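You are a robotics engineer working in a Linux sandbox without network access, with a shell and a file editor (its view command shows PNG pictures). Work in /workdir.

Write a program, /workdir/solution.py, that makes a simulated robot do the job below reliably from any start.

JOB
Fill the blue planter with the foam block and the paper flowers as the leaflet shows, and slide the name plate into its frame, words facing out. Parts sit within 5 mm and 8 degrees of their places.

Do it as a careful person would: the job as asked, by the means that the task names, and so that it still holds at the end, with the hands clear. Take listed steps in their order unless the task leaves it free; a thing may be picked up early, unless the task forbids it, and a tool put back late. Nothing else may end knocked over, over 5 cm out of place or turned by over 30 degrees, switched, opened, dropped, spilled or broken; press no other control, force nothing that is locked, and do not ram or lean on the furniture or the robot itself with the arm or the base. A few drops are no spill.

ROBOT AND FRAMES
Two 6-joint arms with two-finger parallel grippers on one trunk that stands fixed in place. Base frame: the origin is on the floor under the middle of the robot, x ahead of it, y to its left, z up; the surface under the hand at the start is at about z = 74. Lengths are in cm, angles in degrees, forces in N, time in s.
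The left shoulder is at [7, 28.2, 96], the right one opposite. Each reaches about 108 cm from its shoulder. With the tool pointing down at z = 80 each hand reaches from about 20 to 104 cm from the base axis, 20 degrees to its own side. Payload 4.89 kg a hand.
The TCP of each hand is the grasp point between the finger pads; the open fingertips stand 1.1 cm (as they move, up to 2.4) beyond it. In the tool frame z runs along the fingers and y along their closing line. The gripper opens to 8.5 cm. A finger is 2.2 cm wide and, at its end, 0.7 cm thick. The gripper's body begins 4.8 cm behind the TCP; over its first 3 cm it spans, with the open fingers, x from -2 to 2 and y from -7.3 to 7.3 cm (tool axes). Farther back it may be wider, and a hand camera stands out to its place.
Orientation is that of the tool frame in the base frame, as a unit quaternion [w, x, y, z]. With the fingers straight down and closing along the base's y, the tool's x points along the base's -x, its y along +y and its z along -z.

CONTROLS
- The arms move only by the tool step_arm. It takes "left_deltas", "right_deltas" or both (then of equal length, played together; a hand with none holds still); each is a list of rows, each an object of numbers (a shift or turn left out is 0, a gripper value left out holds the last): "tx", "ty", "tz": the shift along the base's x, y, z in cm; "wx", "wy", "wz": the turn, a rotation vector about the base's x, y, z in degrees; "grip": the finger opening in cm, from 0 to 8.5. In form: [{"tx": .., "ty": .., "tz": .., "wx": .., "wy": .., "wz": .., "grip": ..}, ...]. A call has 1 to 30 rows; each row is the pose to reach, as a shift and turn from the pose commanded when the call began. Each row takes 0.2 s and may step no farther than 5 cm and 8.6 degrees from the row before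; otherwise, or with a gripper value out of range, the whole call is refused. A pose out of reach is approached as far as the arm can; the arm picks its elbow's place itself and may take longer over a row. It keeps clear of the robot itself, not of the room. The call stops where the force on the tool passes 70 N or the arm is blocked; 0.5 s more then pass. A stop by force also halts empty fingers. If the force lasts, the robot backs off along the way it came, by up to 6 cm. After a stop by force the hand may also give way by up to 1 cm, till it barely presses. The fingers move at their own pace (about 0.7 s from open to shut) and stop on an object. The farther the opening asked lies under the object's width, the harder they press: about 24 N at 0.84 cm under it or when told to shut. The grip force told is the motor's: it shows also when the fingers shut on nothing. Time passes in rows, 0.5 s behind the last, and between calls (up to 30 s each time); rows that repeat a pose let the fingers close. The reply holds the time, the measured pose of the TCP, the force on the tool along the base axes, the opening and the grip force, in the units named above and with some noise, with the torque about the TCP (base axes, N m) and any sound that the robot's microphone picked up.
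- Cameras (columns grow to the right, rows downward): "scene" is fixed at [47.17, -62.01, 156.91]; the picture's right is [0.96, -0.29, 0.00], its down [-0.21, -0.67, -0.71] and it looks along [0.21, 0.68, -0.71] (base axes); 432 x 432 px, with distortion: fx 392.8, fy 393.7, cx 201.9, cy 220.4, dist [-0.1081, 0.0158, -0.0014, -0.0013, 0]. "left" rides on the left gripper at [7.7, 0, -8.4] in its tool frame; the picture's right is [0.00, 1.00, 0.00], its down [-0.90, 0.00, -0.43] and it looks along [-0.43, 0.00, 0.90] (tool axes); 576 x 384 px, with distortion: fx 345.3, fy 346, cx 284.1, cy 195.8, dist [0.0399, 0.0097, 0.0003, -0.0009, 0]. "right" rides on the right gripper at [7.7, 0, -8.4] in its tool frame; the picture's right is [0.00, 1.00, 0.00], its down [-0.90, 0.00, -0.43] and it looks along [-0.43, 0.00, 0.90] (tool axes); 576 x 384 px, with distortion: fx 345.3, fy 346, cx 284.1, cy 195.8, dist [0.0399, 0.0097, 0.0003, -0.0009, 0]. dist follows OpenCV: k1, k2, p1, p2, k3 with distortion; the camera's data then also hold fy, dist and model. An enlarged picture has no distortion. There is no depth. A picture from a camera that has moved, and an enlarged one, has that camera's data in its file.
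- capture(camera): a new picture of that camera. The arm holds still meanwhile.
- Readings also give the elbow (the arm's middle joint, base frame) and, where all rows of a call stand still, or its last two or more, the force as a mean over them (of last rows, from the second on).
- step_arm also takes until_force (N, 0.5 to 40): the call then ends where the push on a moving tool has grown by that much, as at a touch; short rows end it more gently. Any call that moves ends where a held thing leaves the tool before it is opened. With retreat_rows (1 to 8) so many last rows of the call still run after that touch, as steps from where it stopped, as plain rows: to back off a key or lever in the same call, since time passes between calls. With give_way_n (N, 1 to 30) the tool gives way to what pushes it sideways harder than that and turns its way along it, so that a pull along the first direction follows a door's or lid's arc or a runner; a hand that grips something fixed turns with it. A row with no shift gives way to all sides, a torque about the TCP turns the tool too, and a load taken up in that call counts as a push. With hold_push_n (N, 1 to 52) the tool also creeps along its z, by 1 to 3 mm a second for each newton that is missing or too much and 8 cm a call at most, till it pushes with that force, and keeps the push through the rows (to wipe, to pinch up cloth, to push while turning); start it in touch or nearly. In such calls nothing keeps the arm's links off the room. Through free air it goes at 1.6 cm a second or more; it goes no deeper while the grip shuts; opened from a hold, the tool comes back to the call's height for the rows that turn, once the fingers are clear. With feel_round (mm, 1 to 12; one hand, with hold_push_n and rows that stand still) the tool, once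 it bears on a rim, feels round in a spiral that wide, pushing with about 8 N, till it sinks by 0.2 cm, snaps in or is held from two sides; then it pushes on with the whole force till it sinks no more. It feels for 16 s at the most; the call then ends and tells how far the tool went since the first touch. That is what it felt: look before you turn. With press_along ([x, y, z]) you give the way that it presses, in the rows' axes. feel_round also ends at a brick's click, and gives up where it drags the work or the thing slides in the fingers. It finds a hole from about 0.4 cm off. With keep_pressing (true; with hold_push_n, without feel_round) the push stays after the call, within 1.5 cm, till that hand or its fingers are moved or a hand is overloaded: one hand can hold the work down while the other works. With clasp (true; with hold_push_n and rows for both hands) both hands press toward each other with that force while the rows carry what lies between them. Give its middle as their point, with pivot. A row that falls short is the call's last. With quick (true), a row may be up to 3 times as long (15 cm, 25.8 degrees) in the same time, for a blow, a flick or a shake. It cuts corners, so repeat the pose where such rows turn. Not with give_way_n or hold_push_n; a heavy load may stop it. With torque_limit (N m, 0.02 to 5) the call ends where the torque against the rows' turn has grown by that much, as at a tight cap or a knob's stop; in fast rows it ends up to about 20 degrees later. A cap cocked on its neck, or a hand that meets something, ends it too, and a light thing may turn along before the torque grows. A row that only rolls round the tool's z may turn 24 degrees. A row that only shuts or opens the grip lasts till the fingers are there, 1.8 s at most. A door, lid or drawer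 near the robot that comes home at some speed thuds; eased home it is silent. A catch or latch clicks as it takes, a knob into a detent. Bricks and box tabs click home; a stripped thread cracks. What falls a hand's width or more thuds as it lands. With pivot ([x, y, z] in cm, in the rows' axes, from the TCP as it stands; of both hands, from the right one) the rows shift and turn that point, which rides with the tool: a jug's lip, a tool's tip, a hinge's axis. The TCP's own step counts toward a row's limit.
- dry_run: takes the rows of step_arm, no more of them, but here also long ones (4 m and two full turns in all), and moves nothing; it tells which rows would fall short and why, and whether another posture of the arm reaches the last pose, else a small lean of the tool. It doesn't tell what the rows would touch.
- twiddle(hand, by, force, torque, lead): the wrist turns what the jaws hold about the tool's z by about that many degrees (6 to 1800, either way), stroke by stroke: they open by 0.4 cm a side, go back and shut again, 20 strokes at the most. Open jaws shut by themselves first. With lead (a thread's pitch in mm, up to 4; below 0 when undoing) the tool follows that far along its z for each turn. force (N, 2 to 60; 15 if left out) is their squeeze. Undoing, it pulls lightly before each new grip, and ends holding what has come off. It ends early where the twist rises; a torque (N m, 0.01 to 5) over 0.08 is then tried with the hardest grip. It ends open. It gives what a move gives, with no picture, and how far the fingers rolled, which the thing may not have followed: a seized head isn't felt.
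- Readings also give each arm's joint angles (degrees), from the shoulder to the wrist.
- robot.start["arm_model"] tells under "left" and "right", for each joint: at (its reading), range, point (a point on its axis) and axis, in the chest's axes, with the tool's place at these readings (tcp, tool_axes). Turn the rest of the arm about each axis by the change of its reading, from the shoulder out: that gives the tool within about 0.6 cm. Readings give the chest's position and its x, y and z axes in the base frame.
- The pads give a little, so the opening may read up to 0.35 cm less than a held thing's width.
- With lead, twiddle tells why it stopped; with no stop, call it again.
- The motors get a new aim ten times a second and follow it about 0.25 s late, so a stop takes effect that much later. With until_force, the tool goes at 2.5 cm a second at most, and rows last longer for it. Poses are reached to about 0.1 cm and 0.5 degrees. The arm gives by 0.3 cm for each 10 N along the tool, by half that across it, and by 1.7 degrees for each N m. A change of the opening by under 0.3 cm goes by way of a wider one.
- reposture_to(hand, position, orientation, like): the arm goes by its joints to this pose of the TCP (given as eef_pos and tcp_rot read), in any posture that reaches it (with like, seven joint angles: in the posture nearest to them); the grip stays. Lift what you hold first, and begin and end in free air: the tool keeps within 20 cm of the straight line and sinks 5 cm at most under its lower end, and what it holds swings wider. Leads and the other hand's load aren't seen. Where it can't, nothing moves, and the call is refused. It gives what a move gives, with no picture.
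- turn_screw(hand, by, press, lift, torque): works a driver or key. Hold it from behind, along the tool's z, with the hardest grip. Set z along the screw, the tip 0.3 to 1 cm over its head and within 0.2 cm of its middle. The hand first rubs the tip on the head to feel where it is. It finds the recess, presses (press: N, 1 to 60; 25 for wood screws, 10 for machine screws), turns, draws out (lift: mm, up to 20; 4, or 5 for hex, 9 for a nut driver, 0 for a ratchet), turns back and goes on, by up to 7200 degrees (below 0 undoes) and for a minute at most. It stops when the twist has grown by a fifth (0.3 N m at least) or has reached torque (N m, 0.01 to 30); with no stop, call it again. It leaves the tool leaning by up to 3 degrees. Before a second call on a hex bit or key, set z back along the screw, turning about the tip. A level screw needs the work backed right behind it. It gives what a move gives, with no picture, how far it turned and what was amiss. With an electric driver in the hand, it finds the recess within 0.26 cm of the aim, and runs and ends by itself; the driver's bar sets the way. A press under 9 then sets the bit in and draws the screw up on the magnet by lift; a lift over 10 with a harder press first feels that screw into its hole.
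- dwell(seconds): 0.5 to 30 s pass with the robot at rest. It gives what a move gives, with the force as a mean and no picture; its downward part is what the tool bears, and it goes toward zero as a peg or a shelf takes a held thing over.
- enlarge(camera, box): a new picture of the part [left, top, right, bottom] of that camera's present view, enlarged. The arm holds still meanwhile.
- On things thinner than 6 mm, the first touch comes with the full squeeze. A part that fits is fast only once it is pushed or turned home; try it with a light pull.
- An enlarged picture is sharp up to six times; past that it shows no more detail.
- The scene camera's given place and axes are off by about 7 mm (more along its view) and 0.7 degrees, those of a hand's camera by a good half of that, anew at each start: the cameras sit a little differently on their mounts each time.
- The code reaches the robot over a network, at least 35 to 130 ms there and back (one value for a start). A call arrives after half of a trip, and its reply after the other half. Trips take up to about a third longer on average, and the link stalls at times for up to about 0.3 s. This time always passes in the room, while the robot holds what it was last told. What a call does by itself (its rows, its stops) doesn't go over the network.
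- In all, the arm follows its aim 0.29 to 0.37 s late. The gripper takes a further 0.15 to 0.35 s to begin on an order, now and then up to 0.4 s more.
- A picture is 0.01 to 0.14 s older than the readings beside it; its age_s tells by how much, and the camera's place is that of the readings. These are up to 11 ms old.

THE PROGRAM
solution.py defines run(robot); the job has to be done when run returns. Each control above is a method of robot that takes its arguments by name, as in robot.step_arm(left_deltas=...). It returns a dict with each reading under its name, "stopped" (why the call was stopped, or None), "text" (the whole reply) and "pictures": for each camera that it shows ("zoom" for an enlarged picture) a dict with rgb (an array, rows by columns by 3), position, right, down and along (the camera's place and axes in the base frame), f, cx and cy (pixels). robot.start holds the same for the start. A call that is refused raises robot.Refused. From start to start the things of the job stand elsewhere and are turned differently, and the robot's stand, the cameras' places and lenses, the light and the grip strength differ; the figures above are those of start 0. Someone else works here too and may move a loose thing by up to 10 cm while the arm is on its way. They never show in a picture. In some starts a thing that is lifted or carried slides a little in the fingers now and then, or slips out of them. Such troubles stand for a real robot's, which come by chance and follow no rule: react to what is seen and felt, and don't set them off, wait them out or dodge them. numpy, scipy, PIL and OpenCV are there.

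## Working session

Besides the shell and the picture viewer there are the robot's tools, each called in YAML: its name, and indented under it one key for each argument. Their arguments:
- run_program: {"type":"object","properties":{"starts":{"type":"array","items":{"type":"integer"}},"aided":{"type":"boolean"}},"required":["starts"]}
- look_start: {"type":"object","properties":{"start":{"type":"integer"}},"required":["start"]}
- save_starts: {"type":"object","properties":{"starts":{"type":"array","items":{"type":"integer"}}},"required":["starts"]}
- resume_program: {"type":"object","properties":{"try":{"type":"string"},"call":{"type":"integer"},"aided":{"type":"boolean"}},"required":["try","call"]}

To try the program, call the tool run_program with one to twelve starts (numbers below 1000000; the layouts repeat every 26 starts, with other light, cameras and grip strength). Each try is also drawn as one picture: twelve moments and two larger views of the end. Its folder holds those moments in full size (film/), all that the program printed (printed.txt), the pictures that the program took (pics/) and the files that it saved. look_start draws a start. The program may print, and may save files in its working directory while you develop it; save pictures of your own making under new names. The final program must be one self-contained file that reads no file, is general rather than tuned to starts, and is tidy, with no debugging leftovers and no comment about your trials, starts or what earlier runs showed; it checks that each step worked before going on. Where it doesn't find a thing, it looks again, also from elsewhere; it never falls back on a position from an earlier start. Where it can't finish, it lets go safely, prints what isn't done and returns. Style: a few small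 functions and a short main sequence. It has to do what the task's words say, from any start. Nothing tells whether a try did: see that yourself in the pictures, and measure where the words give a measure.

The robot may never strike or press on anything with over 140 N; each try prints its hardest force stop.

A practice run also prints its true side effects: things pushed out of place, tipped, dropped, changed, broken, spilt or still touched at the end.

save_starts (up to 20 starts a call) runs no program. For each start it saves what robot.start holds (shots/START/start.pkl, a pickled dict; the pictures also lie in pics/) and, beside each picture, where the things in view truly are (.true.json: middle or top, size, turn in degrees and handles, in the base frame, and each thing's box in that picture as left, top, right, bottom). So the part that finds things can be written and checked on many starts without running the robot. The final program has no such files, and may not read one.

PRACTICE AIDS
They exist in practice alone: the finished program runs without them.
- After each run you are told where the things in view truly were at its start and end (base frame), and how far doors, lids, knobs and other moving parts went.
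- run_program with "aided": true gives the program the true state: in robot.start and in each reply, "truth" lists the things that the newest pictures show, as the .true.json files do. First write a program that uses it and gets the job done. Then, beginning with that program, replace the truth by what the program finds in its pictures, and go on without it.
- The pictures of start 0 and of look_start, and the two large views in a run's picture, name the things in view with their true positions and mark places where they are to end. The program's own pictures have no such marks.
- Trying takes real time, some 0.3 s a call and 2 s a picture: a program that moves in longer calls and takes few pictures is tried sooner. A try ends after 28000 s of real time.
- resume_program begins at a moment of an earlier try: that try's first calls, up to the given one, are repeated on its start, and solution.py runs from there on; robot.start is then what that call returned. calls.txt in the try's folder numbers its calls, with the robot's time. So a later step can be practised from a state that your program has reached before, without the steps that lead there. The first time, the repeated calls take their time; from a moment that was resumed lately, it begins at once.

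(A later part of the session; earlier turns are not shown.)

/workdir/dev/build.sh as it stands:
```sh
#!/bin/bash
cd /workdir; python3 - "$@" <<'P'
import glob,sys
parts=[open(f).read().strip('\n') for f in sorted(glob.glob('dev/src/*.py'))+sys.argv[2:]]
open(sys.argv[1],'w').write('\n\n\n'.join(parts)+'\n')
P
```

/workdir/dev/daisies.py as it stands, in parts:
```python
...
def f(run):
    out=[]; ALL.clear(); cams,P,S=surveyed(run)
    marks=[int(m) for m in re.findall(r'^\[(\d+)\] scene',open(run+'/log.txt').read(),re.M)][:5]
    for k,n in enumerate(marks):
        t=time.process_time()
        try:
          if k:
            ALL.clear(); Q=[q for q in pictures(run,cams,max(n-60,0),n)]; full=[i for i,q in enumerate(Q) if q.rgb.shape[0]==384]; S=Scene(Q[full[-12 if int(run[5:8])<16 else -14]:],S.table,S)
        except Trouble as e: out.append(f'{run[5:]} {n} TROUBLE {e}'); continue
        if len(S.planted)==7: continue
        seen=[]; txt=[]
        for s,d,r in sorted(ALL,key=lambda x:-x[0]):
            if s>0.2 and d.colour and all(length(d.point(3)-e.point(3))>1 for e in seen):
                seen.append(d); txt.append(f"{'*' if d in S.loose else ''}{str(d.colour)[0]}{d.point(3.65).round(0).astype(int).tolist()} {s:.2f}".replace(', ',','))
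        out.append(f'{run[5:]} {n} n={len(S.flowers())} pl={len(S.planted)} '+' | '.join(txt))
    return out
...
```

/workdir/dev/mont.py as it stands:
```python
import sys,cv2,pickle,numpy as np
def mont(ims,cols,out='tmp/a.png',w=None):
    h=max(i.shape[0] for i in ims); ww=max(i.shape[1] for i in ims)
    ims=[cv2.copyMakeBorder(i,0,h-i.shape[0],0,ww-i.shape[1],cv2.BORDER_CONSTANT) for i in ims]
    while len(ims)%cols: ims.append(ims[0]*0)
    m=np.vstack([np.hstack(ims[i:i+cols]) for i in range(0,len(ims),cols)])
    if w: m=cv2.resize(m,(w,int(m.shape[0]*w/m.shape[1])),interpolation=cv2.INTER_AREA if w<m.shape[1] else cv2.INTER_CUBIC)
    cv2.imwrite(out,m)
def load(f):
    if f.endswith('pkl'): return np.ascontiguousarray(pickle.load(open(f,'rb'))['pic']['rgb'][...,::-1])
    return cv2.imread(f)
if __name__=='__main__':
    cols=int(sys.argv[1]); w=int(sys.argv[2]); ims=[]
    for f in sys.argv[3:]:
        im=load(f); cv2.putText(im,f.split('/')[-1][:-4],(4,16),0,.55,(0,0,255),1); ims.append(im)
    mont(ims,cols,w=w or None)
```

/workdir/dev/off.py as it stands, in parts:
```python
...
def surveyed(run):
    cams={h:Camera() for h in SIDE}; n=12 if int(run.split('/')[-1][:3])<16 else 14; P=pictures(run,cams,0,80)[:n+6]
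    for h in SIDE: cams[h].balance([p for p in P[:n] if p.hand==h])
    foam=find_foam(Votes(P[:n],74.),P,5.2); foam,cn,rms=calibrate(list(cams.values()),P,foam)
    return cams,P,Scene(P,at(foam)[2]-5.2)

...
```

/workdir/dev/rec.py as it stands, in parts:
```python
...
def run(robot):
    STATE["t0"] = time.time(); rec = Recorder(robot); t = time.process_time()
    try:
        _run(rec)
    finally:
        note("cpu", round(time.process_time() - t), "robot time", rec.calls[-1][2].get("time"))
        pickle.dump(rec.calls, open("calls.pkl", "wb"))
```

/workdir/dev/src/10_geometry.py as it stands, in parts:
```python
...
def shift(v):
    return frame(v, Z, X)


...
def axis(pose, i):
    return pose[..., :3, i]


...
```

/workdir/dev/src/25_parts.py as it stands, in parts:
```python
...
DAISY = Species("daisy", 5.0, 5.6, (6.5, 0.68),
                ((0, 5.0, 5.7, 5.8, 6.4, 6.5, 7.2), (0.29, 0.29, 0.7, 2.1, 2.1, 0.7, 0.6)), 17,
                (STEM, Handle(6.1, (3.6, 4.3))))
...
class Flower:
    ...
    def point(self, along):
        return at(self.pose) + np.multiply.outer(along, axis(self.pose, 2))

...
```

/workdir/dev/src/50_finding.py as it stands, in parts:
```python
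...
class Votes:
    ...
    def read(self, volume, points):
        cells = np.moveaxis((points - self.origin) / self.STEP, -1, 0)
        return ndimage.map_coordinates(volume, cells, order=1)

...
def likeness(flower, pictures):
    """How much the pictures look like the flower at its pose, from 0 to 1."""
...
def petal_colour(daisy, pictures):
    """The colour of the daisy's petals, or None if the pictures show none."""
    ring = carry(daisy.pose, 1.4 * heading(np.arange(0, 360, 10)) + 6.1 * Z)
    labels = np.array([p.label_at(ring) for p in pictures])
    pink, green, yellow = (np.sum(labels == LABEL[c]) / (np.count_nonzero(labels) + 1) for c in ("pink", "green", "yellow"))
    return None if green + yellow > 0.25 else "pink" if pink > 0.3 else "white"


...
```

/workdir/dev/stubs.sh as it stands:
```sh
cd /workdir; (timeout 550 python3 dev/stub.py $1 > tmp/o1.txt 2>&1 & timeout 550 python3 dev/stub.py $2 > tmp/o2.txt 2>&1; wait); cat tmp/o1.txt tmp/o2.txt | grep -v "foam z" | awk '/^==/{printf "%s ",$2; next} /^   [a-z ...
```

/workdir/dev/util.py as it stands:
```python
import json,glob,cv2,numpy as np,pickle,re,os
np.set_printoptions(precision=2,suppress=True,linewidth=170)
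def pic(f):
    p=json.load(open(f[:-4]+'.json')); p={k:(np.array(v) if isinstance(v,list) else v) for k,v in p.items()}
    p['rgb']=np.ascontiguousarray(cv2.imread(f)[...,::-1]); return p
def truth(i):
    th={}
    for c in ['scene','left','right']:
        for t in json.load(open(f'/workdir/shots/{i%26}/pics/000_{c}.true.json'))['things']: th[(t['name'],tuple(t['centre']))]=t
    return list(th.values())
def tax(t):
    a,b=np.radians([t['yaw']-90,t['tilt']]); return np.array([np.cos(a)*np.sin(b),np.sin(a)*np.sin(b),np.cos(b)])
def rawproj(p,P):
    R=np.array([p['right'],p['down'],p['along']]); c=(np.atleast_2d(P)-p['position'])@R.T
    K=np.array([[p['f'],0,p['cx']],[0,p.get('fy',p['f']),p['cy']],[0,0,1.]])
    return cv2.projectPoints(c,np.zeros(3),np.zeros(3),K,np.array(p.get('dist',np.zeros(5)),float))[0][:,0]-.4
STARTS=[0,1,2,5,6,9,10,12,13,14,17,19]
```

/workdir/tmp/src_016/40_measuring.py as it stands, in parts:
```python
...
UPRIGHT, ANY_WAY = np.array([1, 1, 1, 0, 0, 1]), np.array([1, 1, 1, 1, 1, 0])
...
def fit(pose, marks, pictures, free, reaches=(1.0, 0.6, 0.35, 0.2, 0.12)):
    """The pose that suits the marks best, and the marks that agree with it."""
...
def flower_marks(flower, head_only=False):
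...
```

```bash
cd /workdir; time bash dev/stubs.sh "90 116 80 83 88 92 100 101 103" "105 108 112 113 115 119 120 122 127"
```

```text
90 plr/1/-1.2 for/1/-1.6 ret/r/4.5 yet/r/4.2 ort/l/4.8 ort/r/4.3 put/l/4.8 put/r/4.3 whd/r/3.2 whd/r/2.5 pid/r/3.3 pid/r/2.2 undone [] calls 234 rows 3098 cpu 16 carried 1002 off 0 near edge 0 high 107
116 plr/1/-1.2 for/1/-1.6 ret/r/4.5 yet/r/4.2 ort/l/4.8 ort/r/4.3 put/l/4.8 put/r/4.3 whd/r/3.2 whd/r/3.0 pid/r/3.3 pid/r/2.2 undone [] calls 232 rows 3060 cpu 16 carried 1009 off 0 near edge 0 high 107
80 ret/l/4.8 plr/0/-2.8 plr/1/-1.2 for/1/-1.6 ret/l/4.4 yet/r/4.4 put/l/4.6 ort/l/4.5 whd/r/3.2 pid/r/3.2 whd/r/2.7 undone [] calls 207 rows 2684 cpu 16 carried 895 off 0 near edge 31 high 75
83 plr/3/-2.8 plr/1/-1.2 for/2/-1.6 ret/l/4.4 yet/r/4.3 put/l/4.5 ort/r/4.5 whd/r/3.2 pid/r/3.2 whd/r/3.2 undone [] calls 184 rows 2418 cpu 13 carried 833 off 0 near edge 0 high 156
88 yet/l/4.7 plr/1/-1.2 fol/1/-1.6 ret/l/4.4 yet/r/4.4 ort/l/4.5 put/l/4.8 put/l/4.5 whd/l/3.2 pid/r/3.2 whd/r/3.2 undone [] calls 204 rows 2589 cpu 17 carried 929 off 0 near edge 0 high 129
92 yet/r/15.6 ret/r/4.6 plr/1/-1.2 for/1/-1.6 ret/r/4.4 yet/r/4.4 put/r/4.4 ort/l/4.5 whd/r/2.7 pid/r/3.2 whd/r/3.3 whd/r/3.2 undone [] calls 211 rows 2672 cpu 21 carried 924 off 0 near edge 18 high 88
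100 ort/l/4.9 pll/0/-2.8 pll/2/-1.2 fol/1/-1.6 ret/l/4.4 yet/l/4.4 put/l/4.4 ort/l/4.5 whd/r/2.9 pid/l/3.2 whd/r/2.5 undone [] calls 209 rows 2739 cpu 13 carried 956 off 0 near edge 16 high 105
101 ort/l/15.9 ret/r/15.6 plr/1/-1.2 fol/1/-1.6 ret/r/4.4 yet/l/4.5 put/l/4.4 ort/l/4.5 whd/r/3.2 pid/r/2.7 whd/r/2.3 undone [] calls 207 rows 2569 cpu 15 carried 823 off 0 near edge 17 high 30
103 yet/r/4.8 pid/r/3.6 plr/1/-1.2 for/1/-1.6 ret/l/4.5 yet/r/4.5 put/l/4.5 ort/l/4.5 whd/r/3.2 pid/l/3.2 whd/r/3.6 whd/r/3.2 undone [] calls 208 rows 2612 cpu 16 carried 941 off 1 near edge 23 high 132
105 ret/r/4.8 yet/l/15.8 plr/1/-1.2 for/1/-1.6 ret/r/4.5 yet/r/4.5 put/r/15.6 put/r/4.5 ort/l/4.4 whd/l/3.2 whd/r/3.2 pid/r/3.6 pid/l/2.2 undone [] calls 236 rows 3065 cpu 25 carried 1091 off 0 near edge 8 high 207
108 yet/l/15.6 whd/r/3.3 plr/1/-1.2 fol/1/-1.6 ret/l/4.2 yet/l/4.5 put/l/4.5 ort/l/4.5 whd/r/3.2 pid/r/2.7 whd/r/2.7 undone [] calls 203 rows 2572 cpu 16 carried 822 off 27 near edge 59 high 34
112 put/l/15.6 ort/r/15.6 plr/1/-1.2 for/1/-1.6 ret/l/4.4 yet/r/4.5 put/l/4.5 ort/r/4.5 whd/r/2.4 pid/r/3.2 whd/r/3.2 undone [] calls 209 rows 2653 cpu 15 carried 868 off 1 near edge 23 high 168
113 put/r/15.8 plr/0/-2.8 plr/1/-1.2 for/1/-1.6 ret/l/4.5 put/r/4.4 yet/l/15.8 yet/l/4.5 ort/l/4.6 whd/r/3.2 pid/r/3.2 whd/r/3.2 undone [] calls 208 rows 2559 cpu 17 carried 932 off 4 near edge 48 high 92
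115 pid/r/5.8 plr/1/-1.2 for/1/-1.6 ret/r/4.5 yet/r/4.5 put/l/4.4 ort/r/4.3 whd/r/3.3 pid/r/3.2 whd/r/3.4 undone [] calls 199 rows 2642 cpu 15 carried 825 off 0 near edge 11 high 160
119 yet/l/15.5 plr/2/-1.2 for/1/-1.6 yet/l/4.4 put/r/4.4 ort/r/4.6 ret/l/4.6 whd/l/3.2 pid/r/3.2 whd/r/3.2 undone [] calls 196 rows 2473 cpu 16 carried 885 off 0 near edge 42 high 189
120 ret/l/15.6 yet/l/4.8 put/r/4.8 plr/1/-1.2 fol/1/-1.6 ret/l/4.5 yet/l/4.5 put/r/4.5 ort/l/4.5 whd/r/3.2 pid/r/3.2 whd/r/3.4 undone [] calls 217 rows 2769 cpu 16 carried 1014 off 12 near edge 71 high 139
122 yet/l/15.5 plr/2/-1.2 fol/1/-1.6 ret/l/4.5 yet/l/4.5 put/l/4.5 ort/l/4.6 ort/l/4.5 whd/r/3.2 whd/r/3.2 TROUBLE a pink daisy is not to be seen ['<module>', 'work', 'plant_all'] calls 188 rows 2347 cpu 14 carried 817 off 0 near edge 5 high 114
127 ort/l/15.9 ret/r/15.6 plr/1/-1.2 fol/1/-1.6 ret/r/4.4 yet/l/4.4 put/l/4.4 ort/l/4.5 whd/r/3.2 pid/r/2.7 whd/r/2.7 undone [] calls 205 rows 2567 cpu 14 carried 827 off 0 near edge 17 high 33
real	2m27.667s
user	4m46.055s
sys	0m2.518s
```

```bash
cd /workdir; cat > tmp/c122.py <<'P'
exec(open('/workdir/dev/off.py').read())
note=lambda *a:0
def confirmed(guesses, pictures):
    found = []
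    for flower in guesses:
        flower.pose = fit(flower.pose, flower_marks(flower), pictures, ANY_WAY)[0]
        if flower.species is DAISY:
            flower.colour = petal_colour(flower, pictures)
        found.append((likeness(flower, pictures), flower))
    return [flower for score, flower in sorted(found, key=lambda pair: -pair[0]) if score > 0.2]
S=surveyed('runs/017_start122')[2]
dz=74-S.table
for p in [S.planter,S.foam,S.block,S.plate,*S.loose]: p.pose=shift(dz*Z)@p.pose
S.clutter=S.clutter+dz*Z; S.ground=S.ground+dz*Z; S.edge=S.edge+dz*Z; S.table=74.
for f in S.loose: print(f,f.point(3.65).round(1),axis(f.pose,2).round(2))
pickle.dump(S,open('tmp/scene_122.pkl','wb'))
P
python3 tmp/c122.py; time bash dev/stubs.sh "122 64 75 74 77 66 26 7 29" "32 39 69 71 72 73 76 15"
```

```text
red tulip [60.2 23.9 74.7] [0.33 0.94 0.1 ]
yellow tulip [89.1  6.5 74.7] [-0.48  0.87  0.1 ]
purple tulip [88.3 30.5 74.7] [-0.02  0.99  0.11]
orange tulip [87.3 19.3 74.7] [ 0.27 -0.96  0.1 ]
white daisy [ 65.1 -22.8  75.3] [0.91 0.31 0.29]
white daisy [84.6 -0.7 75.3] [ 0.91 -0.29  0.29]
pink daisy [ 89.6 -13.1  75.3] [-0.    0.96  0.29]
122 yet/l/15.5 pid/r/5.6 plr/2/-1.2 fol/1/-1.6 ret/l/4.5 yet/l/4.5 put/l/4.5 ort/l/4.6 ort/l/4.5 whd/r/3.2 pid/r/3.2 whd/r/3.2 undone [] calls 226 rows 2892 cpu 17 carried 972 off 0 near edge 6 high 139
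64 plr/1/-1.2 for/1/-1.6 ret/r/4.5 yet/r/4.2 ort/l/4.8 ort/r/4.3 put/l/4.8 put/r/4.3 whd/r/3.2 whd/r/2.5 pid/r/3.3 pid/r/2.2 undone [] calls 232 rows 3066 cpu 15 carried 1010 off 0 near edge 0 high 107
75 ort/l/15.9 ret/r/15.6 plr/1/-1.2 fol/1/-1.6 ret/r/4.4 yet/l/4.4 put/l/4.4 ort/l/4.6 whd/r/3.2 pid/r/2.7 whd/r/2.7 undone [] calls 205 rows 2561 cpu 14 carried 824 off 0 near edge 17 high 37
74 ort/l/4.9 pll/0/-2.8 pll/2/-1.2 fol/1/-1.6 ret/l/4.4 yet/l/4.4 put/l/4.4 ort/l/4.5 whd/r/3.2 pid/l/3.2 whd/r/2.5 undone [] calls 210 rows 2739 cpu 13 carried 964 off 0 near edge 22 high 62
77 yet/r/4.8 pid/r/3.6 plr/1/-1.2 for/1/-1.6 ret/l/4.5 yet/r/4.5 put/l/4.5 ort/l/4.5 whd/r/3.2 pid/l/3.2 whd/r/3.6 whd/r/3.2 undone [] calls 208 rows 2609 cpu 17 carried 944 off 1 near edge 23 high 132
66 yet/r/15.8 ret/r/4.6 plr/1/-1.2 for/1/-1.6 ret/r/4.4 yet/r/4.4 put/r/4.4 ort/l/4.5 whd/r/2.7 pid/r/3.2 whd/r/3.3 whd/r/3.2 undone [] calls 211 rows 2665 cpu 20 carried 918 off 0 near edge 18 high 89
26 yet/l/4.8 plr/1/-1.2 fol/1/-1.6 ret/l/4.6 yet/r/4.5 put/l/4.5 ort/l/4.5 whd/r/3.2 pid/r/3.2 whd/r/3.2 undone [] calls 188 rows 2409 cpu 15 carried 802 off 1 near edge 27 high 94
7 ort/r/4.8 plr/1/-1.2 fol/1/-1.6 ret/l/4.5 put/l/4.5 ort/r/4.5 yet/l/15.6 yet/l/4.5 whd/r/3.2 pid/r/3.2 whd/r/3.2 undone [] calls 203 rows 2582 cpu 14 carried 875 off 0 near edge 11 high 115
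29 yet/r/15.4 plr/1/-1.2 for/1/-1.6 yet/r/4.5 ort/l/4.5 ret/l/15.8 ret/l/4.5 put/l/4.6 whd/r/3.2 pid/r/3.2 whd/r/3.2 undone [] calls 199 rows 2549 cpu 15 carried 904 off 0 near edge 0 high 113
32 plr/0/-2.8 ort/r/15.6 plr/1/-1.2 for/1/-1.6 ret/l/4.5 yet/l/4.6 put/r/4.6 ort/r/4.5 whd/r/3.2 pid/r/3.2 whd/r/3.2 undone [] calls 200 rows 2510 cpu 14 carried 898 off 6 near edge 47 high 54
39 ret/l/4.8 plr/1/-1.2 for/1/-1.6 ret/r/4.5 yet/r/4.6 put/l/4.3 ort/l/4.5 whd/r/3.2 pid/r/3.2 whd/r/3.2 undone [] calls 195 rows 2534 cpu 15 carried 903 off 0 near edge 0 high 207
69 ret/r/4.8 plr/1/-1.2 for/1/-1.6 ret/r/4.5 yet/l/4.5 put/l/4.6 ort/l/4.6 whd/l/3.3 whd/r/3.2 pid/r/3.6 pid/r/3.2 undone [] calls 202 rows 2586 cpu 15 carried 877 off 9 near edge 67 high 133
71 ret/l/4.8 yet/r/4.7 plr/0/-2.8 plr/1/-1.2 for/1/-1.6 ret/r/4.5 yet/r/4.4 put/l/4.5 ort/r/4.4 whd/r/3.2 pid/l/3.2 whd/r/3.2 undone [] calls 225 rows 2921 cpu 13 carried 1029 off 3 near edge 34 high 77
72 ort/r/4.7 plr/1/-1.2 for/1/-1.6 ret/r/4.5 yet/r/4.3 put/l/4.5 ort/r/4.5 whd/r/3.3 pid/r/3.2 whd/r/3.2 undone [] calls 194 rows 2544 cpu 15 carried 892 off 0 near edge 7 high 208
73 yet/l/4.4 ret/r/15.8 plr/1/-1.2 fol/1/-1.6 ret/r/4.5 yet/l/4.5 put/l/4.6 ort/l/4.6 whd/r/2.7 pid/r/2.7 whd/r/2.8 undone [] calls 210 rows 2645 cpu 15 carried 971 off 0 near edge 17 high 103
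76 ort/l/4.8 plr/1/-1.2 for/1/-1.6 ret/r/4.5 yet/r/4.4 put/l/4.5 ort/r/4.5 whd/r/3.2 pid/r/3.2 whd/r/3.2 undone [] calls 189 rows 2494 cpu 15 carried 837 off 0 near edge 2 high 121
15 yet/r/15.8 plr/2/-1.2 for/1/-1.6 yet/r/4.5 put/r/4.4 ort/r/4.5 ret/l/4.6 whd/l/3.2 pid/r/3.2 whd/r/3.2 undone [] calls 196 rows 2519 cpu 16 carried 905 off 0 near edge 40 high 189
real	2m21.162s
user	4m16.650s
sys	0m2.424s
```

```bash
cd /workdir; for r in runs/01[2-7]_*; do [ -f $r/log.txt ] && echo "$(basename $r) picks=$(grep -c '\] pick' $r/log.txt) $(grep TROUBLE $r/log.txt | sed 's/TROUBLE the //' | cut -c1-48 | head -6 | tr '\n' ';')"; done
```

```text
012_start0 picks=2 [83] plate is not to be seen in the fingers;
012_start5 picks=3 [75] plate slipped out of the fingers;[123] plate is not to be seen in the fingers;
012_start7 picks=2 [82] plate is not to be seen in the fingers;
013_start0 picks=8 [58] yellow tulip slipped out of the fingers;[179] yellow tulip does not stand in its hole;[285] purple tulip does not stand in its hole;
013_start7 picks=6 [99] fingers did not get the foam;[180] red tulip does not stand in its hole;[220] red tulip is no longer where it was;
014_start26 picks=12 [300] red tulip does not go in;[356] fingers did not get the red tulip;[560] planter is not to be seen;[595] planter is not to be seen;[630] planter is not to be seen;
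014_start29 picks=14 [66] plate is not to be seen in the fingers;[112] fingers did not get the yellow tulip;[175] plate is not to be seen in the fingers;[229] plate is not to be seen in the fingers;[282] plate is not to be seen in the fingers;[472] purple tulip slipped out of the fingers;
014_start32 picks=11 [354] planter is not to be seen;[390] planter is not to be seen;[426] planter is not to be seen;[462] planter is not to be seen;[498] planter is not to be seen;[534] planter is not to be seen;
014_start39 picks=11 [347] planter is not to be seen;[383] planter is not to be seen;[419] planter is not to be seen;[455] planter is not to be seen;[491] planter is not to be seen;[527] planter is not to be seen;
015_start64 picks=200 [156] yellow tulip does not stand in its hole;[2494] fingers did not get the orange tulip;
015_start66 picks=22 [53] yellow tulip is no longer where it was;[89] yellow tulip is no longer where it was;[125] yellow tulip is no longer where it was;[162] purple tulip is no longer where it was;[198] yellow tulip is no longer where it was;[234] yellow tulip is no longer where it was;
015_start69 picks=14 [146] fingers did not get the yellow tulip;[220] purple tulip slipped out of the fingers;
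015_start71 picks=12 
015_start72 picks=10 
015_start73 picks=12 [141] fingers did not get the red tulip;
015_start74 picks=8 [213] orange tulip is no longer where it was;[253] TROUBLE a orange tulip is not to be seen;[292] TROUBLE a orange tulip is not to be seen;[331] TROUBLE a orange tulip is not to be seen;[370] TROUBLE a orange tulip is not to be seen;[409] TROUBLE a orange tulip is not to be seen;
015_start75 picks=882 [371] fingers did not get the yellow tulip;[1016] red tulip slipped out of the fingers;[1111] fingers did not get the red tulip;[1988] red tulip slipped out of the fingers;[2315] fingers did not get the red tulip;[2368] planter cannot be reached;
015_start76 picks=10 
015_start77 picks=8 [165] yellow tulip is no longer where it was;[255] TROUBLE a yellow tulip is not to be seen;[294] TROUBLE a yellow tulip is not to be seen;[334] TROUBLE a yellow tulip is not to be seen;[374] TROUBLE a yellow tulip is not to be seen;[414] TROUBLE a yellow tulip is not to be seen;
016_start100 picks=13 [135] foam is not seen to sit in its place;
016_start101 picks=12 [148] TROUBLE there is no free way for the left ;
016_start103 picks=14 [84] plate cannot be reached;[122] TROUBLE a step that was done seems to be u;[167] fingers did not get the white daisy;[399] white daisy slipped out of the fingers;
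016_start80 picks=11 
016_start83 picks=11 [107] plate is not seen to sit in its place;
016_start88 picks=13 [102] fingers did not get the foam;
016_start90 picks=12 [383] pink daisy does not stand in its hole;[425] TROUBLE a step that was done seems to be u;[467] TROUBLE a pink daisy is not to be seen;[509] TROUBLE a pink daisy is not to be seen;[551] TROUBLE a white daisy is not to be seen;[593] TROUBLE a step that was done seems to be u;
016_start92 picks=12 
017_start105 picks=14 [167] yellow tulip is not seen where it was;[440] left arm was held up: None;[479] left arm was held up: None;
017_start108 picks=11 
017_start112 picks=13 [86] left arm was held up: None;
017_start113 picks=12 
017_start115 picks=12 [123] fingers did not get the foam;
017_start116 picks=44 [226] purple tulip slipped out of the fingers;[333] orange tulip cannot be reached;[438] purple tulip slipped out of the fingers;[546] orange tulip cannot be reached;[653] orange tulip cannot be reached;[760] orange tulip cannot be reached;
017_start119 picks=11 [133] foam is not seen to sit in its place;
017_start120 picks=12 
017_start122 picks=15 [361] TROUBLE a pink daisy is not to be seen;[403] TROUBLE a pink daisy is not to be seen;[446] TROUBLE a pink daisy is not to be seen;[489] TROUBLE a pink daisy is not to be seen;[532] TROUBLE a pink daisy is not to be seen;[575] TROUBLE a pink daisy is not to be seen;
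017_start127 picks=11 
```

```bash
cd /workdir; sed -i 's/n=12 if int(run.split(.\/.)\[-1\]\[:3\])<16 else 14/n=nviews(run)/' dev/off.py; cat >> dev/off.py <<'P'
def nviews(run):
    k=int(run.split('/')[-1][:3]); return 12 if k<16 else 14 if k<18 else 16
P
sed -i 's/full\[-12 if int(run\[5:8\])<16 else -14\]/full[-nviews(run)]/' dev/daisies.py; grep -c nviews dev/off.py dev/daisies.py; dev/build.sh solution.py dev/rec.py; python3 -m pyflakes solution.py 2>/dev/null | head; python3 -c "import ast;ast.parse(open('solution.py').read())"; cp -r dev/src tmp/src_018
```

```text
dev/off.py:2
dev/daisies.py:1
```

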